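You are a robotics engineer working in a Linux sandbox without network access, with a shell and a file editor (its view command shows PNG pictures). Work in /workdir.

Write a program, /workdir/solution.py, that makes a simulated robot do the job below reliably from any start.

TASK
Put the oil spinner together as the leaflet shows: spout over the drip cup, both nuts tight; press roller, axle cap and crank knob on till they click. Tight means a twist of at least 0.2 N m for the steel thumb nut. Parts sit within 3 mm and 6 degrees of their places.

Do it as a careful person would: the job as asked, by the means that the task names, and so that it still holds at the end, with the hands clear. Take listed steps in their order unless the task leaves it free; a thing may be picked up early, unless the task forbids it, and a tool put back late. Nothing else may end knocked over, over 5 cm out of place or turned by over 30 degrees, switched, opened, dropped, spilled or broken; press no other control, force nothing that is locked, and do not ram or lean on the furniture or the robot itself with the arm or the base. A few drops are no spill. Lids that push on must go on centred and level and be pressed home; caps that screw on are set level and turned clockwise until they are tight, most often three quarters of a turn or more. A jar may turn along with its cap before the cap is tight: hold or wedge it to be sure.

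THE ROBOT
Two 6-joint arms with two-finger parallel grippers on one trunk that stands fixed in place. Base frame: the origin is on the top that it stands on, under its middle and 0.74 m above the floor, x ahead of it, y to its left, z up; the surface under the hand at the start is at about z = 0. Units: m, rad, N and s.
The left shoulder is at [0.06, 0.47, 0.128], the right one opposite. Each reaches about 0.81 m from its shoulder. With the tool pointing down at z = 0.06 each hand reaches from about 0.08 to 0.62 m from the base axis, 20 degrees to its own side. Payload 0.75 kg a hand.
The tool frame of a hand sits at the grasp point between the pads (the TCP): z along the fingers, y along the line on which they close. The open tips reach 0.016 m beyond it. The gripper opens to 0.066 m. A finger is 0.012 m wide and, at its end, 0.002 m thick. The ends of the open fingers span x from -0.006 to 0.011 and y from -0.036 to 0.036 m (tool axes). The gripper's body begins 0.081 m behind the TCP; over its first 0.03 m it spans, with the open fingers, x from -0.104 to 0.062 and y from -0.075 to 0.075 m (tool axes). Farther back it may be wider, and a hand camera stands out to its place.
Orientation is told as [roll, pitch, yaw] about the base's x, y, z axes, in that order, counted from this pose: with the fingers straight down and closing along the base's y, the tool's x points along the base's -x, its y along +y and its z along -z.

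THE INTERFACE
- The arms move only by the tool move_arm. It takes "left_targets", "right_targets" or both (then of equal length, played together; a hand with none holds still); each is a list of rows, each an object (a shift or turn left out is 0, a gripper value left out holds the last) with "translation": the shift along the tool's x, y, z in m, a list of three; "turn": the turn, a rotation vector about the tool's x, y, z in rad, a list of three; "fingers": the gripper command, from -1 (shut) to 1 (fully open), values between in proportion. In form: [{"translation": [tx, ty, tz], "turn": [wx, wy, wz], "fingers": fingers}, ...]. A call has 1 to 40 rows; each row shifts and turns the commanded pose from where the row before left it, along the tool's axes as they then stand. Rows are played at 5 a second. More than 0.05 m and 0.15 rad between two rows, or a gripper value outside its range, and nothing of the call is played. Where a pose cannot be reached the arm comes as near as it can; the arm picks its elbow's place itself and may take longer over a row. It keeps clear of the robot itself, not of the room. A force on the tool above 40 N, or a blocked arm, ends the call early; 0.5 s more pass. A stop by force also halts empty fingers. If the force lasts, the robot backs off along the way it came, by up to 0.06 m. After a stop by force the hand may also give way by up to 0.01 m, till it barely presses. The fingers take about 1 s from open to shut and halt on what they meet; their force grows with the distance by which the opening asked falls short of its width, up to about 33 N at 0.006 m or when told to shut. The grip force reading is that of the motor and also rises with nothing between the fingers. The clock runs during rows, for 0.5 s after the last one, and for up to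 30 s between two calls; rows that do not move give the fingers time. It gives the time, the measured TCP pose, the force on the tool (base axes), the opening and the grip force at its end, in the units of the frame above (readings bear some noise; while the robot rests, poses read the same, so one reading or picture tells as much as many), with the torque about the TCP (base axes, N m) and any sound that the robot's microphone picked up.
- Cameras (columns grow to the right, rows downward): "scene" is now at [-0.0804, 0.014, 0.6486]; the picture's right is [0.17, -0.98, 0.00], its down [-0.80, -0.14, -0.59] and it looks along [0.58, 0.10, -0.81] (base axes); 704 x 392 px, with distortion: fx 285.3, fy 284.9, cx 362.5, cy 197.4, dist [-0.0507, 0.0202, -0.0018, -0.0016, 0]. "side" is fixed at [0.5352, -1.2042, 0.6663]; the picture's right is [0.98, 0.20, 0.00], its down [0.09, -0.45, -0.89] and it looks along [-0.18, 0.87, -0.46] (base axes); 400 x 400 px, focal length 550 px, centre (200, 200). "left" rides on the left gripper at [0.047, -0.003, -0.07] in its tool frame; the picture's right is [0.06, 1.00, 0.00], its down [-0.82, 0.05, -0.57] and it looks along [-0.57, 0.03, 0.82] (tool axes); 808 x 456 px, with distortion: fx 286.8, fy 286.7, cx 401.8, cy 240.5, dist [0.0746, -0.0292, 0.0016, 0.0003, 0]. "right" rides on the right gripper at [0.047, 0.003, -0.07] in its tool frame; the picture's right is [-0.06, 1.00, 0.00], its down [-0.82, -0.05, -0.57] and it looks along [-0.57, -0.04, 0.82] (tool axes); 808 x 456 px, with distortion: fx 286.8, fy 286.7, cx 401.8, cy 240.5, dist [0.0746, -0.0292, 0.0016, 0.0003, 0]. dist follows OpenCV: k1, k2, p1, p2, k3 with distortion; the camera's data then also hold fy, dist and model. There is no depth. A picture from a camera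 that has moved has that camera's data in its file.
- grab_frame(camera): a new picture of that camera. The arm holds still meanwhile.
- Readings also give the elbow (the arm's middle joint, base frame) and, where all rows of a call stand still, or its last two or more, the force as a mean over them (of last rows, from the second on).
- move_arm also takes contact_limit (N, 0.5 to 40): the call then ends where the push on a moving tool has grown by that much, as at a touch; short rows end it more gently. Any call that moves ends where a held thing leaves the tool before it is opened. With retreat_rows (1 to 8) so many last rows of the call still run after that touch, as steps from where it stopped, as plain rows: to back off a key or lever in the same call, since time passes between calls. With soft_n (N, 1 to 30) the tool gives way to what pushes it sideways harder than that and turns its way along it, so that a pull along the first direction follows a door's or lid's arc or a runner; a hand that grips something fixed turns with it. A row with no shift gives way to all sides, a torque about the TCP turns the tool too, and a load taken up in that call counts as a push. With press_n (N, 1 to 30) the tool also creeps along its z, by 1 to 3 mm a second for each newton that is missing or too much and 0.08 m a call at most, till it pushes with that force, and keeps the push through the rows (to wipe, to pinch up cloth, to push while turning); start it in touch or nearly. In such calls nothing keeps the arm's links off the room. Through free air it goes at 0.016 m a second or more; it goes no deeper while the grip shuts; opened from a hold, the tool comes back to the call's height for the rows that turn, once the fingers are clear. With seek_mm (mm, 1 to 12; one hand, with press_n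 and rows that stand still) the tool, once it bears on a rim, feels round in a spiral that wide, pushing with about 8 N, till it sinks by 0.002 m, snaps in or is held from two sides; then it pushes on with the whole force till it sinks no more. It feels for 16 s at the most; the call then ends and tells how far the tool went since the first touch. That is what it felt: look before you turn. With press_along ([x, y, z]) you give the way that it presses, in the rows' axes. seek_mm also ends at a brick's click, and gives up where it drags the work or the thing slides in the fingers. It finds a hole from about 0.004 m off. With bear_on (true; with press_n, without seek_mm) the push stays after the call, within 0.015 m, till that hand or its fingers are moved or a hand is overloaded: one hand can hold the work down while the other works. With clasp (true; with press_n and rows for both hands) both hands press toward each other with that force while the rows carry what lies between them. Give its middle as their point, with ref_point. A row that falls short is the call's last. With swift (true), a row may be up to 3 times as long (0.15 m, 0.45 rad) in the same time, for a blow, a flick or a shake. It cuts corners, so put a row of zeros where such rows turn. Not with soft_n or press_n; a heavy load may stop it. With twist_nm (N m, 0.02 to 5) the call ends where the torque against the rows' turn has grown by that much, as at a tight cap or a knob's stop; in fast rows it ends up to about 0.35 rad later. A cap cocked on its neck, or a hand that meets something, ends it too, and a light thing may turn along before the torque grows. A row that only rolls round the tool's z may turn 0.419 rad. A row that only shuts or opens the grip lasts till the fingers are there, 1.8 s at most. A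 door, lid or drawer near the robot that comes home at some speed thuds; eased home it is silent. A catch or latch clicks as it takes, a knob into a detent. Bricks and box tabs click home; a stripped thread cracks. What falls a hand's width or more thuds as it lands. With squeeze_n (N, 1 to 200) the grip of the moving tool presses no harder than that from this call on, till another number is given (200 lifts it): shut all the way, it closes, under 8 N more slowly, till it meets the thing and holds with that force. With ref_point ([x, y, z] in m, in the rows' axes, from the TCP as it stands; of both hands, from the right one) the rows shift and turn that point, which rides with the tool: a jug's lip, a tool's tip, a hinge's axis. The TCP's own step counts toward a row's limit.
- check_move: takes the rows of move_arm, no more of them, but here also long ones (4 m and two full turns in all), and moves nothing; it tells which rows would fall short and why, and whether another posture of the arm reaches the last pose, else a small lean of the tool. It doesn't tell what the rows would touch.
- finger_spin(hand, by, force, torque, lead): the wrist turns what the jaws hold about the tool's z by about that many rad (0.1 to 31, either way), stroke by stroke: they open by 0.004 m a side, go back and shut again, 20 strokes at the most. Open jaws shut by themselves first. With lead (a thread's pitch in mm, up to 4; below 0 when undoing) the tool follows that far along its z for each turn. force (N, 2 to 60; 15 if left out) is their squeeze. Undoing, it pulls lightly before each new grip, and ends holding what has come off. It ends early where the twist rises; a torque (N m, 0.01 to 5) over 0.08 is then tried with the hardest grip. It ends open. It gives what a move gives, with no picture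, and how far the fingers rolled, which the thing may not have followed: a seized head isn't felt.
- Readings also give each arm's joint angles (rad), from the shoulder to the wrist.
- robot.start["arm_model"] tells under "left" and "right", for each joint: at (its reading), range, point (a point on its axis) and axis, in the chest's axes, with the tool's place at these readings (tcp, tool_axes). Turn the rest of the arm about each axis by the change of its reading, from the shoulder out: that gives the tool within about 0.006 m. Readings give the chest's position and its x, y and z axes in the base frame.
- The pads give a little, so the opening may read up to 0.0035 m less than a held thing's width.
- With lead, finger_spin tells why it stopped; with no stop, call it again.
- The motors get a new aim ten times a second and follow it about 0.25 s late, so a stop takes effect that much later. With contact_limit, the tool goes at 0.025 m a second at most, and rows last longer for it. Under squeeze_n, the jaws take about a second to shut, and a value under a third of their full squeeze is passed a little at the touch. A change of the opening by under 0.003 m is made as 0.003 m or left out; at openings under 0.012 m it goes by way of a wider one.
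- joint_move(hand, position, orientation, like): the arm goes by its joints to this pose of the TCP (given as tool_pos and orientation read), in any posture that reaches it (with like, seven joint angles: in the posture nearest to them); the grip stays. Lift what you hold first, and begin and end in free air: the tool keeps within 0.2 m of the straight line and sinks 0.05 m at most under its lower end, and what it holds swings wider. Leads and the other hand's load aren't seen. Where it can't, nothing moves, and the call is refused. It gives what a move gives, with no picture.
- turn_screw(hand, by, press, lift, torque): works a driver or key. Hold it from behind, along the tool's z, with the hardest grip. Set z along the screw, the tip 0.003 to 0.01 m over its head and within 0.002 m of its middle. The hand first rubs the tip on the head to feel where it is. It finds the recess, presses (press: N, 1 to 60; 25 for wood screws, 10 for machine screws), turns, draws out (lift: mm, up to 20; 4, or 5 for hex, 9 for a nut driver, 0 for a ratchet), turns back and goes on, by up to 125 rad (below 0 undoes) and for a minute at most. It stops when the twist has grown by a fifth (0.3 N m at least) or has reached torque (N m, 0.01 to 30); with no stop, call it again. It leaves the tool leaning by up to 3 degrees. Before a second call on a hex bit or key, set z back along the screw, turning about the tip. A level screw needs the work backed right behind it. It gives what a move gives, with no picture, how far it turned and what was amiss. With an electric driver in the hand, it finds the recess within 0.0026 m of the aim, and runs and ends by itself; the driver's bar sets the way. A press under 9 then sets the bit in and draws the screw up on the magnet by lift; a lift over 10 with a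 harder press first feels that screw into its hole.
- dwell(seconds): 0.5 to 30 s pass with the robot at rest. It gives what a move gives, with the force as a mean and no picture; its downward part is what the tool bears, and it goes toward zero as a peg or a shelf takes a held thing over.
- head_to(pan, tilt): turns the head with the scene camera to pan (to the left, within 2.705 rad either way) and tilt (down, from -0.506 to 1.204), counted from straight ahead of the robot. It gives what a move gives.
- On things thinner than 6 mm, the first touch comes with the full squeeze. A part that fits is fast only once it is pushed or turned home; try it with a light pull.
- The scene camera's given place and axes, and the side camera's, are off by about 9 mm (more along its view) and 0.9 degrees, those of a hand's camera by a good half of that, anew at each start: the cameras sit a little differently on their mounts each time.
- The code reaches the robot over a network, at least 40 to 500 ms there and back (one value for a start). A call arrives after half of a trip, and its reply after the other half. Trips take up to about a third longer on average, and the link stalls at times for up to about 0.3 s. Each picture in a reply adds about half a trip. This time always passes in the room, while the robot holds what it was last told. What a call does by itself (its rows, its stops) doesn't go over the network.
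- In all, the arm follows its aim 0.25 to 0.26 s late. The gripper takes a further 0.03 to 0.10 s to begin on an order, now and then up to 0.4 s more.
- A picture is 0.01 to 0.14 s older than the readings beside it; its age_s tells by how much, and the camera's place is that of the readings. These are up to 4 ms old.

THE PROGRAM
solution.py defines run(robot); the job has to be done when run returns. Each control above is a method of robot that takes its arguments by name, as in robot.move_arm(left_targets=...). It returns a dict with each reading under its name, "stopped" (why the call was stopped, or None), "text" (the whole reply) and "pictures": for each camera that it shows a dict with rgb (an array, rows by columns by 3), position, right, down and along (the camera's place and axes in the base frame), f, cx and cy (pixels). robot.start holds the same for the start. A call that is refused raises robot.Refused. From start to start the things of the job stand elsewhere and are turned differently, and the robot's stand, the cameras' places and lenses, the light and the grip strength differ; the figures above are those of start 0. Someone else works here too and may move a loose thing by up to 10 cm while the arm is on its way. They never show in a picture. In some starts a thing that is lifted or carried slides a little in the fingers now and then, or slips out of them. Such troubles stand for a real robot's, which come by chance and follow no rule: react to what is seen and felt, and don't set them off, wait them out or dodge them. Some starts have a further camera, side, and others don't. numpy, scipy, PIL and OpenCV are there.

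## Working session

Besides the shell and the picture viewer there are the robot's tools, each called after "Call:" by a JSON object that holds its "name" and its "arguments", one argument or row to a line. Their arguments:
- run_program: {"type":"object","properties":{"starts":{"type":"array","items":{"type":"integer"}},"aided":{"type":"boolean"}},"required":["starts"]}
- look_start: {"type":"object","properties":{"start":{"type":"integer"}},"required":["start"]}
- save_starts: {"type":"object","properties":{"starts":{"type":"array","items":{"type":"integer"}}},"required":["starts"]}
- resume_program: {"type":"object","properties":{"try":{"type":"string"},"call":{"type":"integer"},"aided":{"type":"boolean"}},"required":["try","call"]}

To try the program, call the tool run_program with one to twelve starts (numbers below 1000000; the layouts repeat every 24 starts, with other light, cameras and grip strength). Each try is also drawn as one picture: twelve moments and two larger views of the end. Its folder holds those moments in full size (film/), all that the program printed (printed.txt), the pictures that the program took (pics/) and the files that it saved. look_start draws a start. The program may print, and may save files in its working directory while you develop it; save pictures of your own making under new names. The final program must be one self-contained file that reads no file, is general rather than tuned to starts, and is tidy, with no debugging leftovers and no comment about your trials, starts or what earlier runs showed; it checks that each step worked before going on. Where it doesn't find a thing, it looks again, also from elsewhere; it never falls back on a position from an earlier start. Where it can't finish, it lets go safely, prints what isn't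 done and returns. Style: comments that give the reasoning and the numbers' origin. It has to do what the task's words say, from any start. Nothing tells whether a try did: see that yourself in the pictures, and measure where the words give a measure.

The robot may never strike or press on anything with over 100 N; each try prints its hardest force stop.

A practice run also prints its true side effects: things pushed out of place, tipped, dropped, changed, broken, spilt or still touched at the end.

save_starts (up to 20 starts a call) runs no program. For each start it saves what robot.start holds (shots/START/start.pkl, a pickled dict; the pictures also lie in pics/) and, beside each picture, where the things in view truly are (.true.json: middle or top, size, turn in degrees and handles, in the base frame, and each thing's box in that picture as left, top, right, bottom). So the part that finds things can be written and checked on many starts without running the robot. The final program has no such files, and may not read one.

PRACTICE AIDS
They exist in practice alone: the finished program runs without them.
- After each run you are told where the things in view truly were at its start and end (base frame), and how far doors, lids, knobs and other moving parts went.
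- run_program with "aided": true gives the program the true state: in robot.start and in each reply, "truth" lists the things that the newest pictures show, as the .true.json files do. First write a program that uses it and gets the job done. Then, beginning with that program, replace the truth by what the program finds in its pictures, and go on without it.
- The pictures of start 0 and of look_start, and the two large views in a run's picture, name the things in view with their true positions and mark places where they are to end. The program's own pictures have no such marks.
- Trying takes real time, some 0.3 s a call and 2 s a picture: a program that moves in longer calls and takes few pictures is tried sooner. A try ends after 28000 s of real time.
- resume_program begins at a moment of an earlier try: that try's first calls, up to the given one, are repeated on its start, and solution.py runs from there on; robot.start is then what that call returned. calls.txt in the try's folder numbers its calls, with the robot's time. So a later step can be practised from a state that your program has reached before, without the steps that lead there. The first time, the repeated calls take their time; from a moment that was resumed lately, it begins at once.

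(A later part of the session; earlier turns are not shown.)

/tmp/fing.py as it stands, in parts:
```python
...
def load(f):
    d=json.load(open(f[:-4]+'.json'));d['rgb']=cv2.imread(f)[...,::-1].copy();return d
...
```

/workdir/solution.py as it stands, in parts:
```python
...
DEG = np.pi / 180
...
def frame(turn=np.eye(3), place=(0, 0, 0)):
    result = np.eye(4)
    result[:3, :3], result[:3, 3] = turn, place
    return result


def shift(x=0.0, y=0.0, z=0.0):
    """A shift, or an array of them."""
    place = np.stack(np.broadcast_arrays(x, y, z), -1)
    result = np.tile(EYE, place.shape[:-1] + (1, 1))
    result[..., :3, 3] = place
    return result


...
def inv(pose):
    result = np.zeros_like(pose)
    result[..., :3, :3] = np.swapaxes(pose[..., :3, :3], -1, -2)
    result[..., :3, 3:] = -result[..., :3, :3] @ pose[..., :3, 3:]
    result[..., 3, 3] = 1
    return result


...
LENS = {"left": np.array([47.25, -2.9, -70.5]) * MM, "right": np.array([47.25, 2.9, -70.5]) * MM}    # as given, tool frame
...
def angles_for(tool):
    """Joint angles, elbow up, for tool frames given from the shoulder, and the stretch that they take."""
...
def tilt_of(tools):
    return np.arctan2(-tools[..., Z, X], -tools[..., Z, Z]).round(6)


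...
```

Call:
{"name": "run_program", "arguments": {
  "starts": [69,70,71,72,73,74,75,76,77,78,79,80],
  "aided": false
}}

```text
start 69: the program ran to its end; ended at 1502 s after 712 calls; force stops 0; side effects: none; picture: runs/057_start69/film.png
truly, at the start (base frame, m): spinner base middle [0.293, 0.065, 0.084], turned 9.0 degrees; drip cup middle [0.267, -0.257, 0.014], turned 107.0 degrees; bearing bush middle [0.184, -0.318, 0.005], turned 107.0 degrees; spinner drum middle [0.429, 0.301, 0.04], turned 7.0 degrees; spinner basket middle [0.23, 0.318, 0.048], turned 126.0 degrees; spinner lid middle [0.35, 0.497, 0.011], turned 177.0 degrees; spacer sleeve middle [0.195, -0.433, 0.02], turned -91.0 degrees; spacer sleeve middle [0.116, -0.131, 0.02], turned -106.0 degrees; bridge bar middle [0.557, -0.347, 0.021], turned 24.0 degrees; hand wheel middle [0.381, -0.138, 0.013], turned -50.0 degrees; steel thumb nut middle [0.362, -0.497, 0.007], turned 147.0 degrees; steel thumb nut middle [0.261, -0.137, 0.007], turned 111.0 degrees; drive roller middle [0.164, -0.135, 0.009], turned 115.0 degrees; axle cap middle [0.25, -0.189, 0.007], turned -133.0 degrees; crank knob middle [0.561, 0.423, 0.009], turned 43.0 degrees; oil spinner leaflet middle [0.571, -0.023, 0.133], turned -91.0 degrees
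truly, at the end (base frame, m): spinner base middle [0.292, 0.066, 0.084], turned 10.0 degrees; drip cup middle [0.304, 0.0, 0.028], turned 147.0 degrees; bearing bush middle [0.286, 0.106, 0.071], turned -33.0 degrees; spinner drum middle [0.288, 0.094, 0.09], turned 9.0 degrees; spinner basket middle [0.286, 0.106, 0.124], turned 106.0 degrees; spinner lid middle [0.286, 0.106, 0.135], turned 126.0 degrees; spacer sleeve middle [0.396, 0.125, 0.128], turned -172.0 degrees; spacer sleeve middle [0.176, 0.087, 0.128], turned -96.0 degrees; bridge bar middle [0.286, 0.106, 0.168], turned 10.0 degrees; hand wheel middle [0.336, 0.114, 0.17], turned 5.0 degrees; steel thumb nut middle [0.396, 0.125, 0.165], turned -112.0 degrees; steel thumb nut middle [0.175, 0.087, 0.165], turned -102.0 degrees; drive roller middle [0.286, 0.106, 0.168], turned -160.0 degrees; axle cap middle [0.337, 0.114, 0.187], turned 58.0 degrees; crank knob middle [0.365, 0.117, 0.187], turned -10.0 degrees
Trouble: the drip cup is no longer where it was.
The oil spinner is put together.

start 70: the program ran to its end; ended at 1217 s after 697 calls; force stops 0; side effects: none; picture: runs/057_start70/film.png
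truly, at the start (base frame, m): spinner base middle [0.337, 0.012, 0.084], turned -179.0 degrees; drip cup middle [0.355, 0.198, 0.014], turned 39.0 degrees; bearing bush middle [0.284, -0.437, 0.005], turned -62.0 degrees; spinner drum middle [0.513, 0.323, 0.04], turned -167.0 degrees; spinner basket middle [0.244, 0.265, 0.048], turned -91.0 degrees; spinner lid middle [0.245, 0.445, 0.011], turned -68.0 degrees; spacer sleeve middle [0.271, -0.225, 0.02], turned 98.0 degrees; spacer sleeve middle [0.35, -0.408, 0.02], turned -12.0 degrees; bridge bar middle [0.485, -0.25, 0.021], turned -92.0 degrees; hand wheel middle [0.096, -0.194, 0.013], turned 74.0 degrees; steel thumb nut middle [0.4, -0.253, 0.007], turned 27.0 degrees; steel thumb nut middle [0.231, -0.243, 0.007], turned -90.0 degrees; drive roller middle [0.304, -0.271, 0.009], turned -132.0 degrees; axle cap middle [0.294, -0.167, 0.007], turned -12.0 degrees; crank knob middle [0.48, 0.505, 0.009], turned 14.0 degrees; oil spinner leaflet middle [0.634, -0.01, 0.133], turned -90.0 degrees
truly, at the end (base frame, m): spinner base middle [0.337, 0.008, 0.084], turned -180.0 degrees; drip cup middle [0.337, 0.075, 0.028], turned 16.0 degrees; spinner drum middle [0.337, -0.021, 0.09], turned -178.0 degrees; spinner basket middle [0.337, -0.033, 0.124], turned -106.0 degrees; spinner lid middle [0.338, -0.034, 0.135], turned -26.0 degrees; spacer sleeve middle [0.449, -0.033, 0.128], turned 84.0 degrees; spacer sleeve middle [0.225, -0.033, 0.128], turned 34.0 degrees; bridge bar middle [0.337, -0.033, 0.168], turned 180.0 degrees; hand wheel middle [0.286, -0.033, 0.17], turned 179.0 degrees; steel thumb nut middle [0.449, -0.033, 0.165], turned -23.0 degrees; steel thumb nut middle [0.225, -0.034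, 0.165], turned 67.0 degrees; drive roller middle [0.337, -0.033, 0.168], turned -177.0 degrees; axle cap middle [0.285, -0.033, 0.187], turned 15.0 degrees; crank knob middle [0.257, -0.033, 0.187], turned 175.0 degrees
Trouble: the drip cup is no longer where it was.
Trouble: stopped in row 6 (left hand): the held thing left the tool; the commanded pose is now the measured one.
The oil spinner is put together.

start 71: the program ran to its end; ended at 1280 s after 732 calls; force stops 0; side effects: none; picture: runs/057_start71/film.png
truly, at the start (base frame, m): spinner base middle [0.342, -0.005, 0.084], turned -179.0 degrees; drip cup middle [0.387, -0.422, 0.014], turned -94.0 degrees; bearing bush middle [0.435, -0.527, 0.005], turned 13.0 degrees; spinner drum middle [0.507, 0.199, 0.04], turned 1.0 degrees; spinner basket middle [0.345, 0.183, 0.048], turned -89.0 degrees; spinner lid middle [0.231, 0.385, 0.011], turned 136.0 degrees; spacer sleeve middle [0.189, -0.223, 0.02], turned -173.0 degrees; spacer sleeve middle [0.256, -0.415, 0.02], turned 174.0 degrees; bridge bar middle [0.472, -0.257, 0.021], turned -87.0 degrees; hand wheel middle [0.352, -0.243, 0.013], turned -4.0 degrees; steel thumb nut middle [0.234, -0.517, 0.007], turned -133.0 degrees; steel thumb nut middle [0.249, -0.275, 0.007], turned -110.0 degrees; drive roller middle [0.203, -0.14, 0.009], turned 164.0 degrees; axle cap middle [0.133, -0.326, 0.007], turned -152.0 degrees; crank knob middle [0.429, 0.323, 0.009], turned -174.0 degrees; oil spinner leaflet middle [0.634, -0.11, 0.133], turned -90.0 degrees
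truly, at the end (base frame, m): spinner base middle [0.342, -0.007, 0.084], turned -179.0 degrees; drip cup middle [0.341, 0.06, 0.028], turned -18.0 degrees; bearing bush middle [0.343, -0.047, 0.071], turned 62.0 degrees; spinner drum middle [0.343, -0.035, 0.09], turned -179.0 degrees; spinner basket middle [0.342, -0.048, 0.124], turned -102.0 degrees; spinner lid middle [0.344, -0.048, 0.135], turned -179.0 degrees; spacer sleeve middle [0.454, -0.047, 0.128], turned 174.0 degrees; spacer sleeve middle [0.231, -0.049, 0.128], turned -140.0 degrees; bridge bar middle [0.342, -0.048, 0.168], turned -180.0 degrees; hand wheel middle [0.291, -0.048, 0.17], turned -180.0 degrees; steel thumb nut middle [0.23, -0.049, 0.165], turned 89.0 degrees; steel thumb nut middle [0.454, -0.047, 0.165], turned 35.0 degrees; drive roller middle [0.343, -0.048, 0.168], turned 91.0 degrees; axle cap middle [0.29, -0.048, 0.187], turned -136.0 degrees; crank knob middle [0.262, -0.048, 0.187], turned -180.0 degrees
The oil spinner is put together.

start 72: the program ran to its end; ended at 1235 s after 595 calls; force stops 0; side effects: none; picture: runs/057_start72/film.png
truly, at the start (base frame, m): spinner base middle [0.325, 0.033, 0.084], turned -88.0 degrees; drip cup middle [0.214, -0.329, 0.014], turned -37.0 degrees; bearing bush middle [0.085, -0.231, 0.005], turned 82.0 degrees; spinner drum middle [0.56, 0.293, 0.04], turned 95.0 degrees; spinner basket middle [0.282, 0.298, 0.048], turned -86.0 degrees; spinner lid middle [0.269, 0.484, 0.011], turned 159.0 degrees; spacer sleeve middle [0.13, -0.085, 0.02], turned -131.0 degrees; spacer sleeve middle [0.336, -0.258, 0.02], turned 61.0 degrees; bridge bar middle [0.279, -0.173, 0.021], turned -169.0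 degrees; hand wheel middle [0.495, -0.377, 0.013], turned 146.0 degrees; steel thumb nut middle [0.109, -0.173, 0.007], turned -112.0 degrees; steel thumb nut middle [0.472, -0.028, 0.007], turned -40.0 degrees; drive roller middle [0.445, -0.221, 0.009], turned -32.0 degrees; axle cap middle [0.507, -0.24, 0.007], turned 174.0 degrees; crank knob middle [0.407, 0.225, 0.009], turned 86.0 degrees; oil spinner leaflet middle [0.634, -0.01, 0.133], turned -90.0 degrees
truly, at the end (base frame, m): spinner base middle [0.326, 0.033, 0.084], turned -88.0 degrees; drip cup middle [0.259, 0.031, 0.028], turned -81.0 degrees; bearing bush middle [0.366, 0.034, 0.071], turned 68.0 degrees; spinner drum middle [0.354, 0.033, 0.09], turned -88.0 degrees; spinner basket middle [0.367, 0.034, 0.124], turned -114.0 degrees; spinner lid middle [0.366, 0.034, 0.135], turned 116.0 degrees; spacer sleeve middle [0.363, 0.147, 0.128], turned -84.0 degrees; spacer sleeve middle [0.37, -0.078, 0.128], turned 47.0 degrees; bridge bar middle [0.366, 0.034, 0.168], turned -88.0 degrees; hand wheel middle [0.368, -0.017, 0.17], turned -88.0 degrees; steel thumb nut middle [0.37, -0.078, 0.165], turned -13.0 degrees; steel thumb nut middle [0.363, 0.146, 0.165], turned 136.0 degrees; drive roller middle [0.367, 0.034, 0.168], turned 30.0 degrees; axle cap middle [0.368, -0.018, 0.187], turned -168.0 degrees; crank knob middle [0.369, -0.046, 0.187], turned 89.0 degrees
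Trouble: stopped in row 6 (right hand): the held thing left the tool; the commanded pose is now the measured one.
The oil spinner is put together.

start 73: the program ran to its end; ended at 1268 s after 635 calls; force stops 0; side effects: none; picture: runs/057_start73/film.png
truly, at the start (base frame, m): spinner base middle [0.252, 0.002, 0.084], turned -90.0 degrees; drip cup middle [0.229, -0.208, 0.014], turned -106.0 degrees; bearing bush middle [0.371, -0.383, 0.005], turned -14.0 degrees; spinner drum middle [0.463, 0.35, 0.04], turned -4.0 degrees; spinner basket middle [0.226, 0.238, 0.048], turned -126.0 degrees; spinner lid middle [0.503, 0.535, 0.011], turned -86.0 degrees; spacer sleeve middle [0.459, -0.217, 0.02], turned -21.0 degrees; spacer sleeve middle [0.488, -0.142, 0.02], turned 66.0 degrees; bridge bar middle [0.577, -0.386, 0.021], turned 79.0 degrees; hand wheel middle [0.092, -0.325, 0.013], turned 11.0 degrees; steel thumb nut middle [0.486, 0.07, 0.007], turned -150.0 degrees; steel thumb nut middle [0.296, -0.304, 0.007], turned 39.0 degrees; drive roller middle [0.421, 0.003, 0.009], turned 85.0 degrees; axle cap middle [0.435, -0.168, 0.007], turned 104.0 degrees; crank knob middle [0.265, 0.404, 0.009], turned -11.0 degrees; oil spinner leaflet middle [0.634, -0.01, 0.133], turned -90.0 degrees
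truly, at the end (base frame, m): spinner base middle [0.253, 0.002, 0.084], turned -90.0 degrees; drip cup middle [0.185, 0.003, 0.028], turned 165.0 degrees; bearing bush middle [0.294, 0.002, 0.071], turned 31.0 degrees; spinner drum middle [0.281, 0.002, 0.09], turned -90.0 degrees; spinner basket middle [0.294, 0.002, 0.124], turned -126.0 degrees; spinner lid middle [0.294, 0.002, 0.135], turned -177.0 degrees; spacer sleeve middle [0.294, -0.11, 0.128], turned -16.0 degrees; spacer sleeve middle [0.294, 0.114, 0.128], turned 141.0 degrees; bridge bar middle [0.293, 0.002, 0.168], turned -90.0 degrees; hand wheel middle [0.293, -0.049, 0.17], turned -89.0 degrees; steel thumb nut middle [0.294, 0.114, 0.165], turned -23.0 degrees; steel thumb nut middle [0.294, -0.11, 0.165], turned -156.0 degrees; drive roller middle [0.294, 0.002, 0.168], turned 124.0 degrees; axle cap middle [0.294, -0.05, 0.187], turned 135.0 degrees; crank knob middle [0.294, -0.078, 0.187], turned 90.0 degrees
Trouble: stopped in row 6 (left hand): the held thing left the tool; the commanded pose is now the measured one.
Trouble: the lid is no longer where it was.
Trouble: the drive roller has turned in the fingers.
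The oil spinner is put together.

start 74: the program ran to its end; ended at 2223 s after 835 calls; force stops 0; side effects: none; picture: runs/057_start74/film.png
truly, at the start (base frame, m): spinner base middle [0.334, 0.05, 0.084], turned -90.0 degrees; drip cup middle [0.222, -0.144, 0.014], turned 13.0 degrees; bearing bush middle [0.167, -0.337, 0.005], turned -142.0 degrees; spinner drum middle [0.58, 0.323, 0.04], turned -78.0 degrees; spinner basket middle [0.228, 0.275, 0.048], turned -85.0 degrees; spinner lid middle [0.568, 0.535, 0.011], turned 166.0 degrees; spacer sleeve middle [0.268, -0.355, 0.02], turned 138.0 degrees; spacer sleeve middle [0.165, -0.283, 0.02], turned -143.0 degrees; bridge bar middle [0.435, -0.312, 0.021], turned 163.0 degrees; hand wheel middle [0.423, -0.185, 0.013], turned 56.0 degrees; steel thumb nut middle [0.153, 0.048, 0.007], turned 18.0 degrees; steel thumb nut middle [0.05, -0.224, 0.007], turned 106.0 degrees; drive roller middle [0.485, -0.083, 0.009], turned 132.0 degrees; axle cap middle [0.213, -0.342, 0.007], turned -76.0 degrees; crank knob middle [0.376, 0.242, 0.009], turned -68.0 degrees; oil spinner leaflet middle [0.634, -0.01, 0.133], turned -90.0 degrees
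truly, at the end (base frame, m): spinner base middle [0.334, 0.05, 0.084], turned -90.0 degrees; drip cup middle [0.266, 0.05, 0.028], turned -31.0 degrees; bearing bush middle [0.375, 0.049, 0.071], turned 92.0 degrees; spinner drum middle [0.366, 0.05, 0.096], turned -98.0 degrees; spinner basket middle [0.228, 0.275, 0.048], turned -85.0 degrees; spinner lid middle [0.568, 0.535, 0.011], turned 166.0 degrees; spacer sleeve middle [0.268, -0.355, 0.02], turned 138.0 degrees; spacer sleeve middle [0.165, -0.283, 0.02], turned -143.0 degrees; bridge bar middle [0.435, -0.312, 0.021], turned 163.0 degrees; hand wheel middle [0.423, -0.185, 0.013], turned 56.0 degrees; steel thumb nut middle [0.153, 0.048, 0.007], turned 18.0 degrees; steel thumb nut middle [0.05, -0.224, 0.007], turned 106.0 degrees; drive roller middle [0.485, -0.083, 0.009], turned 132.0 degrees; axle cap middle [0.213, -0.342, 0.007], turned -76.0 degrees; crank knob middle [0.376, 0.242, 0.009], turned -68.0 degrees
Trouble: stopped in row 6 (left hand): the held thing left the tool; the commanded pose is now the measured one.
Trouble: the drum does not sit in its place.
Trouble: the drum is no longer where it was.
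Trouble: the drum is nowhere to be seen.
Trouble: the drum is nowhere to be seen.
Trouble: the drum is nowhere to be seen.
Trouble: the drum is nowhere to be seen.
Trouble: the drum is nowhere to be seen.
Trouble: the drum is no longer where it was.
Trouble: the drum is nowhere to be seen.
Trouble: the drum is nowhere to be seen.
Trouble: the drum is no longer where it was.
Not done: drum, basket, lid, spacer sleeve, spacer sleeve, bridge bar, thumb nut, thumb nut, hand wheel, drive roller, axle cap, crank knob.

start 75: the program ran to its end; ended at 1021 s after 594 calls; force stops 0; side effects: none; picture: runs/057_start75/film.png
truly, at the start (base frame, m): spinner base middle [0.334, -0.05, 0.084], turned -90.0 degrees; drip cup middle [0.4, -0.361, 0.014], turned 58.0 degrees; bearing bush middle [0.232, -0.476, 0.005], turned 75.0 degrees; spinner drum middle [0.585, 0.339, 0.04], turned 172.0 degrees; spinner basket middle [0.132, 0.058, 0.048], turned 1.0 degrees; spinner lid middle [0.375, 0.394, 0.011], turned -72.0 degrees; spacer sleeve middle [0.167, -0.37, 0.02], turned 31.0 degrees; spacer sleeve middle [0.215, -0.384, 0.02], turned -42.0 degrees; bridge bar middle [0.497, -0.328, 0.021], turned -87.0 degrees; hand wheel middle [0.416, -0.517, 0.013], turned -177.0 degrees; steel thumb nut middle [0.196, -0.067, 0.007], turned -84.0 degrees; steel thumb nut middle [0.287, -0.231, 0.007], turned -107.0 degrees; drive roller middle [0.485, -0.142, 0.009], turned -17.0 degrees; axle cap middle [0.333, -0.321, 0.007], turned -32.0 degrees; crank knob middle [0.143, 0.34, 0.009], turned -76.0 degrees; oil spinner leaflet middle [0.634, -0.11, 0.133], turned -90.0 degrees
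truly, at the end (base frame, m): spinner base middle [0.334, -0.049, 0.084], turned -89.0 degrees; drip cup middle [0.267, -0.05, 0.028], turned 45.0 degrees; bearing bush middle [0.376, -0.049, 0.071], turned 137.0 degrees; spinner drum middle [0.363, -0.05, 0.09], turned -89.0 degrees; spinner basket middle [0.375, -0.049, 0.124], turned -27.0 degrees; spinner lid middle [0.376, -0.049, 0.135], turned -101.0 degrees; spacer sleeve middle [0.377, -0.16, 0.128], turned 17.0 degrees; spacer sleeve middle [0.373, 0.063, 0.128], turned -116.0 degrees; bridge bar middle [0.375, -0.049, 0.168], turned -89.0 degrees; hand wheel middle [0.376, -0.101, 0.17], turned -79.0 degrees; steel thumb nut middle [0.374, 0.063, 0.165], turned 166.0 degrees; steel thumb nut middle [0.377, -0.161, 0.165], turned 74.0 degrees; drive roller middle [0.375, -0.049, 0.168], turned -16.0 degrees; axle cap middle [0.376, -0.101, 0.187], turned 0.0 degrees; crank knob middle [0.381, -0.129, 0.187], turned 98.0 degrees
Trouble: the spacer sleeve is no longer where it was.
Trouble: the bridge bar does not go all the way down.
The oil spinner is put together.

start 76: the program ran to its end; ended at 1069 s after 600 calls; force stops 0; side effects: none; picture: runs/057_start76/film.png
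truly, at the start (base frame, m): spinner base middle [0.234, 0.05, 0.084], turned -90.0 degrees; drip cup middle [0.004, -0.334, 0.014], turned 91.0 degrees; bearing bush middle [0.435, -0.305, 0.005], turned -13.0 degrees; spinner drum middle [0.403, 0.319, 0.04], turned -160.0 degrees; spinner basket middle [0.197, 0.288, 0.048], turned -79.0 degrees; spinner lid middle [0.396, 0.514, 0.011], turned -1.0 degrees; spacer sleeve middle [0.2, -0.347, 0.02], turned 156.0 degrees; spacer sleeve middle [0.036, -0.136, 0.02], turned 101.0 degrees; bridge bar middle [0.365, -0.228, 0.021], turned -98.0 degrees; hand wheel middle [0.238, -0.19, 0.013], turned -25.0 degrees; steel thumb nut middle [0.277, -0.281, 0.007], turned -49.0 degrees; steel thumb nut middle [0.169, -0.297, 0.007], turned -102.0 degrees; drive roller middle [0.271, -0.333, 0.009], turned 64.0 degrees; axle cap middle [0.062, -0.293, 0.007], turned -26.0 degrees; crank knob middle [0.381, 0.125, 0.009], turned -152.0 degrees; oil spinner leaflet middle [0.534, -0.01, 0.133], turned -90.0 degrees
truly, at the end (base frame, m): spinner base middle [0.235, 0.05, 0.084], turned -90.0 degrees; drip cup middle [0.167, 0.049, 0.028], turned 150.0 degrees; bearing bush middle [0.276, 0.051, 0.071], turned 48.0 degrees; spinner drum middle [0.262, 0.05, 0.09], turned -89.0 degrees; spinner basket middle [0.275, 0.05, 0.124], turned -76.0 degrees; spinner lid middle [0.276, 0.05, 0.135], turned -94.0 degrees; spacer sleeve middle [0.276, -0.062, 0.128], turned -164.0 degrees; spacer sleeve middle [0.275, 0.162, 0.128], turned -168.0 degrees; bridge bar middle [0.276, 0.05, 0.168], turned -90.0 degrees; hand wheel middle [0.276, -0.001, 0.17], turned -91.0 degrees; steel thumb nut middle [0.275, 0.162, 0.165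], turned 63.0 degrees; steel thumb nut middle [0.276, -0.062, 0.165], turned 35.0 degrees; drive roller middle [0.275, 0.05, 0.168], turned 125.0 degrees; axle cap middle [0.276, -0.002, 0.187], turned -56.0 degrees; crank knob middle [0.275, -0.03, 0.187], turned 106.0 degrees
Trouble: the drum is no longer where it was.
The oil spinner is put together.

start 77: the program ran to its end; ended at 854 s after 376 calls; force stops 11, the hardest at 40 N; side effects: none; picture: runs/057_start77/film.png
truly, at the start (base frame, m): spinner base middle [0.242, 0.03, 0.084], turned -20.0 degrees; drip cup middle [0.235, -0.247, 0.014], turned -129.0 degrees; bearing bush middle [0.395, -0.278, 0.005], turned 22.0 degrees; spinner drum middle [0.565, 0.355, 0.04], turned -33.0 degrees; spinner basket middle [0.28, 0.26, 0.048], turned 85.0 degrees; spinner lid middle [0.228, 0.488, 0.011], turned 123.0 degrees; spacer sleeve middle [0.113, -0.265, 0.02], turned 64.0 degrees; spacer sleeve middle [0.173, -0.181, 0.02], turned 122.0 degrees; bridge bar middle [0.472, -0.237, 0.021], turned -83.0 degrees; hand wheel middle [0.37, -0.175, 0.013], turned -70.0 degrees; steel thumb nut middle [0.171, -0.376, 0.007], turned 127.0 degrees; steel thumb nut middle [0.343, -0.424, 0.007], turned -173.0 degrees; drive roller middle [0.491, 0.079, 0.009], turned -157.0 degrees; axle cap middle [0.115, -0.339, 0.007], turned -26.0 degrees; crank knob middle [0.424, 0.3, 0.009], turned -135.0 degrees; oil spinner leaflet middle [0.627, -0.008, 0.133], turned -91.0 degrees
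truly, at the end (base frame, m): spinner base middle [0.242, 0.03, 0.084], turned -20.0 degrees; drip cup middle [0.219, -0.034, 0.028], turned -120.0 degrees; spinner drum middle [0.252, 0.055, 0.09], turned -21.0 degrees; spinner basket middle [0.256, 0.068, 0.124], turned 64.0 degrees; spinner lid middle [0.256, 0.067, 0.135], turned 76.0 degrees; spacer sleeve middle [0.362, 0.029, 0.128], turned -31.0 degrees; spacer sleeve middle [0.151, 0.107, 0.128], turned 147.0 degrees; bridge bar middle [0.209, -0.24, 0.021], turned -60.0 degrees; hand wheel middle [0.37, -0.175, 0.013], turned -70.0 degrees; steel thumb nut middle [0.171, -0.376, 0.007], turned 127.0 degrees; steel thumb nut middle [0.343, -0.424, 0.007], turned -173.0 degrees; drive roller middle [0.491, 0.079, 0.009], turned -157.0 degrees; axle cap middle [0.115, -0.339, 0.007], turned -26.0 degrees; crank knob middle [0.424, 0.3, 0.009], turned -135.0 degrees
Trouble: the lid has turned in the fingers.
Trouble: the bridge bar does not go all the way down.
Trouble: the bridge bar is no longer where it was.
Trouble: stopped in row 2 (left hand): the force on the tool passed its limit at 40 N (the readings are from after the stop); the commanded pose is now the measured one.
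Trouble: stopped in row 3 (left hand): the force on the tool passed its limit at 40 N (the readings are from after the stop); the commanded pose is now the measured one.
Trouble: stopped in row 4 (left hand): the force on the tool passed its limit at 40 N (the readings are from after the stop); the commanded pose is now the measured one.
Trouble: stopped in row 4 (left hand): the force on the tool passed its limit at 40 N (the readings are from after the stop); the commanded pose is now the measured one.
Trouble: stopped in row 4 (left hand): the force on the tool passed its limit at 40 N (the readings are from after the stop); the commanded pose is now the measured one.
Trouble: stopped in row 4 (left hand): the force on the tool passed its limit at 40 N (the readings are from after the stop); the commanded pose is now the measured one.
Trouble: stopped in row 5 (left hand): the force on the tool passed its limit at 40 N (the readings are from after the stop); the commanded pose is now the measured one.
Trouble: stopped in row 5 (left hand): the force on the tool passed its limit at 40 N (the readings are from after the stop); the commanded pose is now the measured one.
Trouble: stopped in row 4 (left hand): the force on the tool passed its limit at 40 N (the readings are from after the stop); the commanded pose is now the measured one.
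Trouble: stopped in row 5 (left hand): the force on the tool passed its limit at 40 N (the readings are from after the stop); the commanded pose is now the measured one.
Trouble: stopped in row 5 (left hand): the force on the tool passed its limit at 40 N (the readings are from after the stop); the commanded pose is now the measured one.
Not done: bridge bar, thumb nut, thumb nut, hand wheel, drive roller, axle cap, crank knob.

start 78: the program ran to its end; ended at 1129 s after 676 calls; force stops 0; side effects: none; picture: runs/057_start78/film.png
truly, at the start (base frame, m): spinner base middle [0.344, 0.024, 0.084], turned -88.0 degrees; drip cup middle [0.156, 0.033, 0.014], turned 6.0 degrees; bearing bush middle [0.217, -0.366, 0.005], turned -60.0 degrees; spinner drum middle [0.472, 0.307, 0.04], turned -165.0 degrees; spinner basket middle [0.242, 0.302, 0.048], turned -113.0 degrees; spinner lid middle [0.473, 0.544, 0.011], turned -82.0 degrees; spacer sleeve middle [0.486, 0.004, 0.02], turned 176.0 degrees; spacer sleeve middle [0.184, -0.053, 0.02], turned 17.0 degrees; bridge bar middle [0.513, -0.361, 0.021], turned -44.0 degrees; hand wheel middle [0.362, -0.185, 0.013], turned 31.0 degrees; steel thumb nut middle [0.276, -0.166, 0.007], turned -72.0 degrees; steel thumb nut middle [0.276, -0.287, 0.007], turned -15.0 degrees; drive roller middle [0.291, -0.339, 0.009], turned 39.0 degrees; axle cap middle [0.302, -0.436, 0.007], turned -151.0 degrees; crank knob middle [0.632, 0.363, 0.009], turned 62.0 degrees; oil spinner leaflet middle [0.634, -0.01, 0.133], turned -90.0 degrees
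truly, at the end (base frame, m): spinner base middle [0.344, 0.024, 0.084], turned -88.0 degrees; drip cup middle [0.277, 0.021, 0.028], turned 82.0 degrees; bearing bush middle [0.384, 0.025, 0.071], turned -118.0 degrees; spinner drum middle [0.372, 0.024, 0.09], turned -89.0 degrees; spinner basket middle [0.385, 0.025, 0.124], turned -125.0 degrees; spinner lid middle [0.385, 0.025, 0.135], turned -156.0 degrees; spacer sleeve middle [0.382, 0.137, 0.128], turned -107.0 degrees; spacer sleeve middle [0.388, -0.087, 0.128], turned -25.0 degrees; bridge bar middle [0.384, 0.026, 0.168], turned -88.0 degrees; hand wheel middle [0.385, -0.026, 0.17], turned -87.0 degrees; steel thumb nut middle [0.382, 0.137, 0.165], turned 108.0 degrees; steel thumb nut middle [0.388, -0.087, 0.165], turned 101.0 degrees; drive roller middle [0.385, 0.025, 0.168], turned -77.0 degrees; axle cap middle [0.386, -0.026, 0.187], turned -90.0 degrees; crank knob middle [0.387, -0.055, 0.187], turned -104.0 degrees
Trouble: stopped in row 6 (right hand): the held thing left the tool; the commanded pose is now the measured one.
Trouble: the bridge bar does not go onto its pin.
The oil spinner is put together.

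start 79: the program ran to its end; ended at 3074 s after 1304 calls; force stops 0; side effects: none; picture: runs/057_start79/film.png
truly, at the start (base frame, m): spinner base middle [0.295, 0.029, 0.084], turned 90.0 degrees; drip cup middle [0.04, -0.122, 0.014], turned 105.0 degrees; bearing bush middle [0.156, -0.045, 0.005], turned 54.0 degrees; spinner drum middle [0.469, 0.354, 0.04], turned -142.0 degrees; spinner basket middle [0.188, 0.314, 0.048], turned -172.0 degrees; spinner lid middle [0.296, 0.485, 0.011], turned -76.0 degrees; spacer sleeve middle [0.524, -0.289, 0.02], turned -128.0 degrees; spacer sleeve middle [0.193, -0.299, 0.02], turned 70.0 degrees; bridge bar middle [0.525, -0.351, 0.021], turned -2.0 degrees; hand wheel middle [0.382, -0.196, 0.013], turned -169.0 degrees; steel thumb nut middle [0.032, -0.198, 0.007], turned -108.0 degrees; steel thumb nut middle [0.495, -0.415, 0.007], turned 17.0 degrees; drive roller middle [0.301, -0.348, 0.009], turned -60.0 degrees; axle cap middle [0.454, -0.009, 0.007], turned 6.0 degrees; crank knob middle [0.427, 0.512, 0.009], turned 131.0 degrees; oil spinner leaflet middle [0.634, -0.01, 0.133], turned -90.0 degrees
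truly, at the end (base frame, m): spinner base middle [0.295, 0.029, 0.084], turned 90.0 degrees; drip cup middle [0.363, 0.029, 0.028], turned 12.0 degrees; bearing bush middle [0.254, 0.03, 0.071], turned 84.0 degrees; spinner drum middle [0.266, 0.03, 0.09], turned 90.0 degrees; spinner basket middle [0.253, 0.03, 0.124], turned 161.0 degrees; spinner lid middle [0.254, 0.029, 0.135], turned -166.0 degrees; spacer sleeve middle [0.254, 0.142, 0.128], turned -38.0 degrees; spacer sleeve middle [0.253, -0.083, 0.128], turned 101.0 degrees; bridge bar middle [0.255, 0.029, 0.168], turned 90.0 degrees; hand wheel middle [0.357, 0.029, 0.076], turned 86.0 degrees; steel thumb nut middle [0.253, -0.083, 0.165], turned -23.0 degrees; steel thumb nut middle [0.254, 0.141, 0.165], turned 110.0 degrees; drive roller middle [0.301, -0.348, 0.009], turned -60.0 degrees; axle cap middle [0.454, -0.009, 0.007], turned 6.0 degrees; crank knob middle [0.427, 0.512, 0.009], turned 131.0 degrees
Trouble: stopped in row 28 (right hand): the held thing left the tool; the commanded pose is now the measured one.
Trouble: the hand wheel is nowhere to be seen.
Trouble: the hand wheel is nowhere to be seen.
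Trouble: the hand wheel is nowhere to be seen.
Trouble: the hand wheel is nowhere to be seen.
Trouble: the hand wheel is nowhere to be seen.
Trouble: the hand wheel is nowhere to be seen.
Trouble: the hand wheel is nowhere to be seen.
Trouble: the hand wheel is nowhere to be seen.
Trouble: the hand wheel is nowhere to be seen.
Trouble: the hand wheel is nowhere to be seen.
Trouble: the hand wheel is nowhere to be seen.
Not done: hand wheel, drive roller, axle cap, crank knob.

start 80: the program ran to its end; ended at 1038 s after 595 calls; force stops 0; side effects: none; picture: runs/057_start80/film.png
truly, at the start (base frame, m): spinner base middle [0.335, 0.034, 0.084], turned -89.0 degrees; drip cup middle [0.47, -0.262, 0.014], turned -112.0 degrees; bearing bush middle [0.267, -0.33, 0.005], turned 74.0 degrees; spinner drum middle [0.523, 0.314, 0.04], turned -103.0 degrees; spinner basket middle [0.327, 0.255, 0.048], turned -83.0 degrees; spinner lid middle [0.283, 0.507, 0.011], turned 126.0 degrees; spacer sleeve middle [0.036, -0.115, 0.02], turned 116.0 degrees; spacer sleeve middle [0.349, -0.302, 0.02], turned 102.0 degrees; bridge bar middle [0.567, -0.374, 0.021], turned -102.0 degrees; hand wheel middle [0.257, -0.183, 0.013], turned 105.0 degrees; steel thumb nut middle [0.468, -0.158, 0.007], turned -79.0 degrees; steel thumb nut middle [0.454, -0.384, 0.007], turned -178.0 degrees; drive roller middle [0.477, -0.047, 0.009], turned 129.0 degrees; axle cap middle [0.199, -0.31, 0.007], turned -171.0 degrees; crank knob middle [0.462, 0.528, 0.009], turned -70.0 degrees; oil spinner leaflet middle [0.634, -0.01, 0.133], turned -90.0 degrees
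truly, at the end (base frame, m): spinner base middle [0.336, 0.034, 0.084], turned -90.0 degrees; drip cup middle [0.268, 0.035, 0.028], turned -142.0 degrees; bearing bush middle [0.377, 0.035, 0.071], turned 121.0 degrees; spinner drum middle [0.365, 0.035, 0.09], turned -90.0 degrees; spinner basket middle [0.377, 0.035, 0.124], turned -112.0 degrees; spinner lid middle [0.377, 0.034, 0.135], turned 67.0 degrees; spacer sleeve middle [0.377, 0.146, 0.128], turned 163.0 degrees; spacer sleeve middle [0.377, -0.078, 0.128], turned 132.0 degrees; bridge bar middle [0.377, 0.034, 0.168], turned -90.0 degrees; hand wheel middle [0.377, -0.018, 0.17], turned -92.0 degrees; steel thumb nut middle [0.377, 0.146, 0.165], turned 116.0 degrees; steel thumb nut middle [0.376, -0.078, 0.165], turned -7.0 degrees; drive roller middle [0.377, 0.035, 0.168], turned 102.0 degrees; axle cap middle [0.377, -0.018, 0.187], turned -171.0 degrees; crank knob middle [0.376, -0.047, 0.187], turned 84.0 degrees
Trouble: the basket is no longer where it was.
The oil spinner is put together.
```

View /workdir/runs/057_start77/film.png

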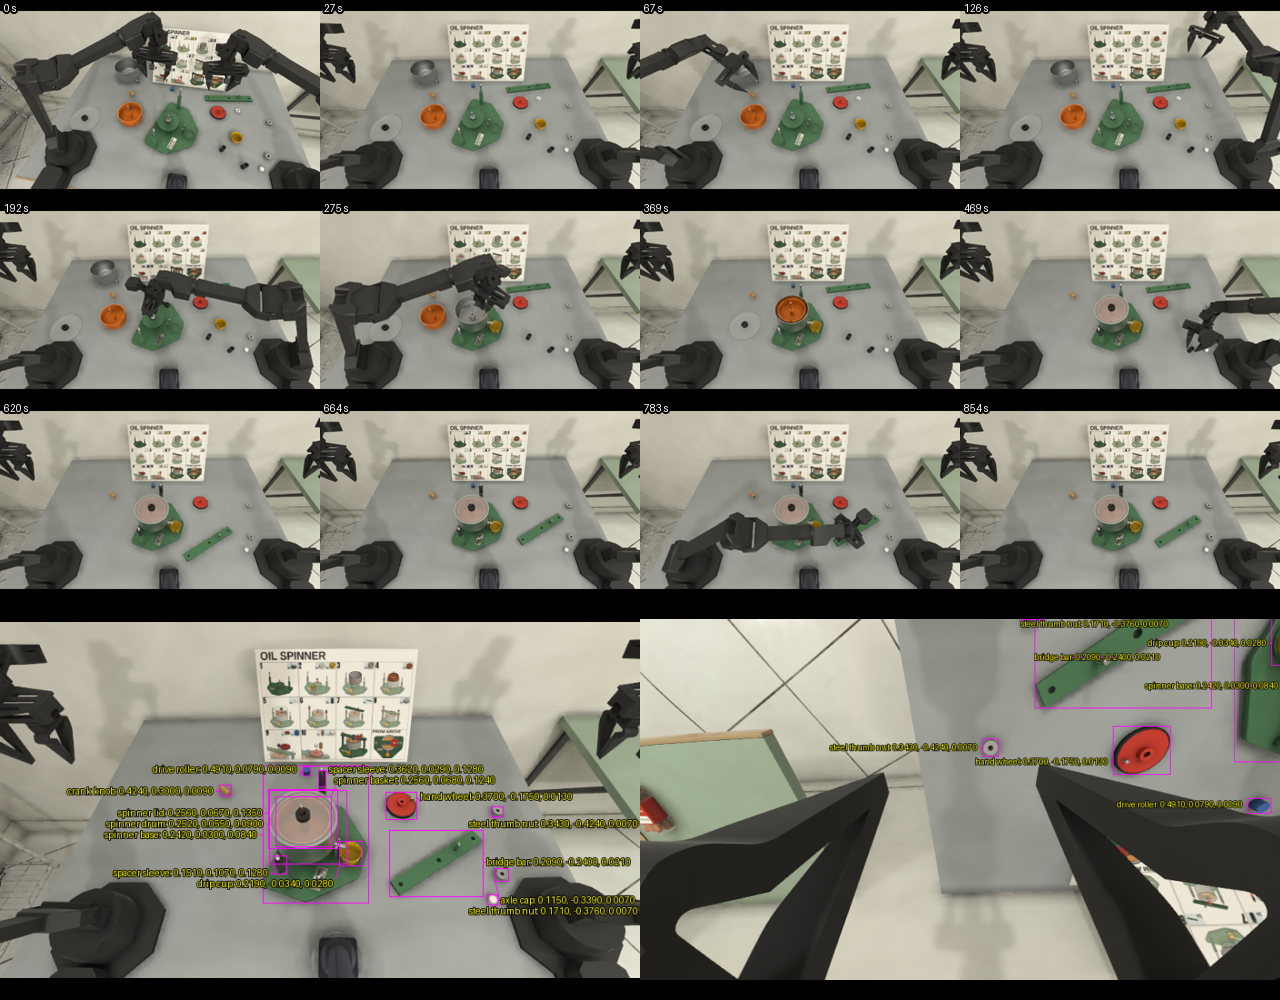

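```bash
cd /workdir
for s in 74 77 79; do ls runs/057_start$s runs/057_start$s/pics | tr '\n' ' ' | sed 's/[0-9]*_[a-z]*\.json //g' | cut -c1-900; echo; done; tail -75 runs/057_start77/calls.txt | tr '\n' ';'
```

```text
runs/057_start74: calls.txt film film.png pics printed.txt solution.py  runs/057_start74/pics: 000_left.png 000_right.png 000_scene.png 000_side.png 008_scene.png 010_left.png 013_left.png 015_left.png 017_right.png 020_right.png 022_right.png 025_left.png 028_left.png 030_left.png 033_left.png 036_left.png 039_left.png 041_left.png 044_left.png 048_right.png 051_right.png 053_right.png 056_right.png 059_right.png 061_right.png 064_right.png 066_right.png 069_right.png 071_right.png 074_right.png 076_right.png 080_left.png 083_left.png 085_left.png 087_left.png 091_right.png 093_right.png 095_right.png 101_right.png 103_right.png 115_right.png 118_right.png 120_right.png 122_right.png 126_right.png 128_right.png 133_right.png 137_left.png 140_left.png 142_left.png 144_left.png 152_scene.png 154_left.png 157_right.png 161_left.png 163_left.png 165_left.png 168_left.png 170_left.png 173_le

runs/057_start77: calls.txt film film.png pics printed.txt solution.py  runs/057_start77/pics: 000_left.png 000_right.png 000_scene.png 000_side.png 008_scene.png 010_left.png 013_left.png 015_left.png 018_right.png 020_right.png 023_right.png 026_left.png 029_left.png 031_left.png 034_left.png 037_left.png 040_left.png 042_left.png 045_left.png 049_right.png 052_right.png 054_right.png 057_right.png 059_right.png 062_right.png 064_right.png 067_right.png 069_right.png 072_right.png 074_right.png 077_right.png 081_left.png 083_left.png 086_left.png 088_left.png 092_right.png 094_right.png 096_right.png 100_right.png 103_right.png 111_right.png 113_right.png 115_right.png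 117_right.png 121_right.png 123_right.png 129_right.png 133_left.png 135_left.png 137_left.png 139_left.png 143_left.png 145_left.png 153_left.png 156_right.png 160_left.png 162_left.png 164_left.png 168_left.png 169_sce

runs/057_start79: calls.txt film film.png pics printed.txt solution.py  runs/057_start79/pics: 000_left.png 000_right.png 000_scene.png 000_side.png 007_scene.png 009_left.png 012_left.png 014_left.png 016_right.png 019_right.png 021_right.png 024_left.png 027_left.png 029_left.png 032_left.png 035_left.png 037_left.png 040_left.png 042_left.png 046_right.png 049_right.png 051_right.png 054_right.png 057_right.png 060_right.png 062_right.png 065_right.png 067_right.png 070_right.png 072_right.png 075_right.png 079_left.png 081_left.png 083_left.png 086_left.png 090_right.png 092_right.png 096_left.png 1001_left.png 1003_left.png 1006_right.png 1008_right.png 100_right.png 1011_left.png 1013_left.png 1016_right.png 1019_left.png 1021_left.png 1023_left.png 1026_right.png 1028_right.png 1031_left.png 1035_right.png 1038_left.png 103_left.png 1041_right.png 1043_right.png 1046_left.png 1048

302 661.9 s move_arm;303 663.5 s move_arm;304 664.0 s grab_frame;305 668.0 s move_arm;306 668.5 s grab_frame;307 672.5 s move_arm;308 676.7 s move_arm;309 677.2 s grab_frame;310 681.6 s move_arm;311 686.3 s move_arm;312 686.8 s grab_frame;313 691.8 s move_arm;314 694.6 s move_arm;315 695.1 s grab_frame;316 698.1 s move_arm;317 698.5 s grab_frame;318 703.0 s move_arm;319 703.5 s grab_frame;320 708.8 s move_arm;321 709.2 s grab_frame;322 742.3 s move_arm;323 742.8 s grab_frame;324 748.6 s move_arm;325 755.3 s move_arm;326 755.8 s grab_frame;327 758.6 s move_arm;328 759.1 s grab_frame;329 760.8 s move_arm;330 762.2 s move_arm;331 763.6 s move_arm;332 765.0 s move_arm;333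 766.9 s move_arm;334 767.4 s grab_frame;335 770.3 s move_arm;336 772.3 s move_arm;337 774.0 s joint_move;338 775.7 s move_arm;339 777.6 s joint_move;340 779.4 s move_arm;341 781.0 s joint_move;342 782.8 s move_arm;343 784.5 s joint_move;344 786.3 s move_arm;345 788.1 s joint_move;346 790.0 s move_arm;347 791.8 s joint_move;348 793.8 s move_arm;349 795.6 s joint_move;350 797.5 s move_arm;351 799.4 s joint_move;352 801.2 s move_arm;353 803.0 s joint_move;354 805.0 s move_arm;355 806.6 s joint_move;356 808.8 s move_arm;357 810.5 s joint_move;358 812.5 s move_arm;359 813.0 s grab_frame;360 815.4 s move_arm;361 815.9 s grab_frame;362 818.7 s move_arm;363 820.5 s move_arm;364 821.9 s move_arm;365 824.4 s move_arm;366 824.9 s grab_frame;367 831.9 s move_arm;368 833.5 s move_arm;369 834.0 s grab_frame;370 838.1 s move_arm;371 838.6 s grab_frame;372 842.5 s move_arm;373 846.6 s move_arm;374 847.1 s grab_frame;375 849.2 s move_arm;376 853.3 s move_arm;
```

```bash
cd /workdir; ls runs/057_start77/film; ls runs/057_start77/pics | grep png | tail -32 | tr '\n' ' '; cat runs/057_start77/pics/334_left.json | cut -c1-900; cat > /tmp/post.py <<'EOF'
import sys,json,glob,numpy as np
sys.path.insert(0,'/workdir')
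from solution import *
def angles(f):
    j=json.load(open(f));side='left' if 'left' in f else 'right'
    cam=frame(Rotation.from_matrix(np.column_stack([j['right'],j['down'],j['along']])).as_matrix(),j['position'])
    s=1 if side=='left' else -1
    m=frame(Rotation.from_matrix(np.column_stack([[0.06*s,1,0],[-0.82,0.05*s,-0.57],[-0.57,0.035*s,0.82]])).as_matrix(),LENS[side])
    tool=cam@inv(m);a,st=angles_for(inv(shift(0.06,0.47*s,0.128))@tool)
    return tool,a,st
if __name__=='__main__':
  np.set_printoptions(precision=3,suppress=True)
  for f in sorted(glob.glob(f'/workdir/runs/{sys.argv[1]}/pics/*t.json'),key=lambda f:int(f.split('/')[-1].split('_')[0])):
    k=int(f.split('/')[-1].split('_')[0])
    if int(sys.argv[2])<=k<=int(sys.argv[3]):
        t,a,st=angles(f);print(f.split('/')[-1],t[:3,3],'tilt %.0f'%(tilt_of(t)/DEG),(a/DEG).round(0),'%.3f'%st)
EOF
python /tmp/post.py 057_start77 250 376
```

```text
00_0s.png
01_27s.png
02_67s.png
03_126s.png
04_192s.png
05_275s.png
06_369s.png
07_469s.png
08_620s.png
09_664s.png
10_783s.png
11_854s.png
287_left.png 289_left.png 291_left.png 294_left.png 295_scene.png 297_left.png 319_left.png 321_left.png 326_left.png 330_scene.png 332_left.png 335_right.png 337_right.png 340_left.png 346_scene.png 348_left.png 351_right.png 354_left.png 357_right.png 359_right.png 362_right.png 364_right.png 367_right.png 370_left.png 372_left.png 378_left.png 404_left.png 406_left.png 412_left.png 415_scene.png 417_left.png 420_right.png 250_right.json [ 0.117 -0.264  0.096] tilt 30 [  47.  -98.  131.   32.   67. -113.] 0.253
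253_right.json [ 0.116 -0.266  0.041] tilt 30 [  47.  -89.  136.   36.   55. -122.] 0.225
255_right.json [ 0.116 -0.266  0.04 ] tilt 30 [  47.  -89.  136.   36.   55. -122.] 0.225
258_right.json [0.362 0.029 0.229] tilt 31 [ 60. -53.  48.  -4.  64.  10.] 0.553
261_right.json [0.361 0.029 0.217] tilt 31 [ 60. -54.  51.  -4.  62.  11.] 0.546
268_right.json [0.361 0.029 0.229] tilt 31 [ 60. -54.  49.  -4.  64.  11.] 0.552
270_right.json [ 0.47  -0.212  0.094] tilt 0 [ 32. -51.  66.   0.  75. -60.] 0.509
272_right.json [ 0.471 -0.213  0.019] tilt 0 [ 32. -46.  72.  -0.  64. -60.] 0.491
274_right.json [ 0.471 -0.212  0.018] tilt 0 [ 32. -46.  72.  -0.  64. -61.] 0.491
278_right.json [ 0.139 -0.162  0.091] tilt -0 [ 76. -80. 108.  -0.  62. -39.] 0.357
283_right.json [ 0.139 -0.157  0.093] tilt 1 [ 76. -80. 107.  -0.  62. -40.] 0.359
287_left.json [ 0.138 -0.16   0.099] tilt 30 [-87. -37.  45.  14.  55. -36.] 0.560
289_left.json [ 0.14  -0.16   0.025] tilt 30 [-86. -32.  51.  16.  45. -40.] 0.547
291_left.json [ 0.14  -0.16   0.023] tilt 30 [-86. -32.  51.  17.  45. -40.] 0.547
294_left.json [0.232 0.075 0.212] tilt 29 [-77. -77.  84.  25.  67. -68.] 0.449
297_left.json [0.233 0.076 0.2  ] tilt 29 [-77. -77.  86.  26.  65. -69.] 0.441
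319_left.json [ 0.138 -0.162  0.096] tilt 30 [-87. -36.  44.  14.  56. -36.] 0.563
321_left.json [ 0.139 -0.163  0.096] tilt 26 [-86. -33.  37.  12.  62. -34.] 0.575
326_left.json [ 0.144 -0.164  0.101] tilt 27 [-86. -33.  37.  11.  62. -33.] 0.575
332_left.json [0.216 0.118 0.281] tilt 1 [-65. -73.  62.  -2. 100.  -1.] 0.519
335_right.json [ 0.215 -0.047  0.27 ] tilt 1 [ 70. -59.  43.  -1. 105.   5.] 0.564
337_right.json [ 0.153 -0.183  0.203] tilt -14 [ 75. -81.  87.  -5.  97. -13.] 0.440
340_left.json [ 0.16  -0.194  0.098] tilt 37 [-86. -31.  36.  18.  52. -36.] 0.576
348_left.json [0.216 0.118 0.28 ] tilt 1 [-65. -73.  62.  -2. 100.  -1.] 0.519
351_right.json [ 0.216 -0.045  0.27 ] tilt 1 [ 70. -58.  43.  -1. 105.   5.] 0.565
354_left.json [0.204 0.019 0.243] tilt 32 [-64. -73.  75. -22.  64.  39.] 0.481
357_right.json [ 0.203 -0.302  0.288] tilt -19 [ 25. -98.  93.  29. 110.   8.] 0.416
359_right.json [ 0.191 -0.155  0.235] tilt -29 [ 60. -66.  65.  15. 116.  36.] 0.510
362_right.json [ 0.028 -0.321  0.247] tilt 20 [ 143. -117.  114.  -31.  106.   54.] 0.329
364_right.json [ 0.018 -0.114  0.279] tilt 16 [103. -72.  62. -13. 110. 132.] 0.520
367_right.json [ 0.198 -0.209  0.198] tilt 0 [ 63. -91.  98.  -1.  83. 134.] 0.399
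370_left.json [ 0.209 -0.231  0.101] tilt 45 [-82. -23.  25.  19.  46. -33.] 0.591
372_left.json [ 0.208 -0.229  0.022] tilt 45 [-82. -20.  33.  24.  36. -40.] 0.581cat: runs/057_start77/pics/334_left.json: No such file or directory
```

```bash
cd /workdir; ls runs/057_start79/pics | grep png | sort -n | awk -F_ '$1>480 && $1<680' | tr '\n' ' '; echo; ls runs/057_start74/pics | grep png | sort -n | awk -F_ '$1>155 && $1<290' | tr '\n' ' '; ls runs/057_start79/film runs/057_start74/film | tr '\n' ' '
```

```text
519_scene.png 522_left.png 525_right.png 527_right.png 529_right.png 531_right.png 537_scene.png 539_left.png 542_right.png 545_left.png 547_left.png 550_right.png 552_right.png 554_right.png 558_left.png 560_left.png 563_right.png 566_left.png 568_left.png 570_left.png 573_right.png 575_right.png 578_left.png 581_right.png 585_left.png 588_right.png 590_right.png 593_left.png 595_left.png 597_left.png 600_right.png 602_right.png 605_left.png 608_right.png 610_right.png 613_scene.png 615_left.png 618_right.png 621_left.png 623_left.png 625_left.png 628_right.png 630_right.png 633_left.png 636_left.png 639_right.png 642_left.png 644_left.png 646_left.png 649_right.png 651_right.png 654_left.png 657_right.png 660_left.png 664_right.png 666_right.png 669_left.png 671_left.png 673_left.png 676_right.png 678_right.png 
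157_right.png 161_left.png 163_left.png 165_left.png 168_left.png 170_left.png 173_left.png 175_left.png 178_left.png 180_left.png 182_left.png 184_left.png 187_left.png 190_left.png 216_left.png 217_scene.png 219_left.png 222_right.png 224_right.png 227_right.png 230_scene.png 232_left.png 235_right.png 238_left.png 244_scene.png 246_left.png 249_right.png 252_left.png 254_left.png 257_left.png 260_right.png 262_right.png 266_left.png 268_left.png 270_left.png 273_right.png 276_left.png 280_right.png 282_right.png 285_left.png 287_left.png 289_left.png runs/057_start74/film: 00_0s.png 01_48s.png 02_141s.png 03_256s.png 04_401s.png 05_563s.png 06_853s.png 07_1031s.png 08_1274s.png 09_1539s.png 10_1980s.png 11_2223s.png  runs/057_start79/film: 00_0s.png 01_84s.png 02_247s.png 03_473s.png 04_756s.png 05_1007s.png 06_1431s.png 07_1795s.png 08_2159s.png 09_2465s.png 10_2847s.png 11_3074s.png 
```

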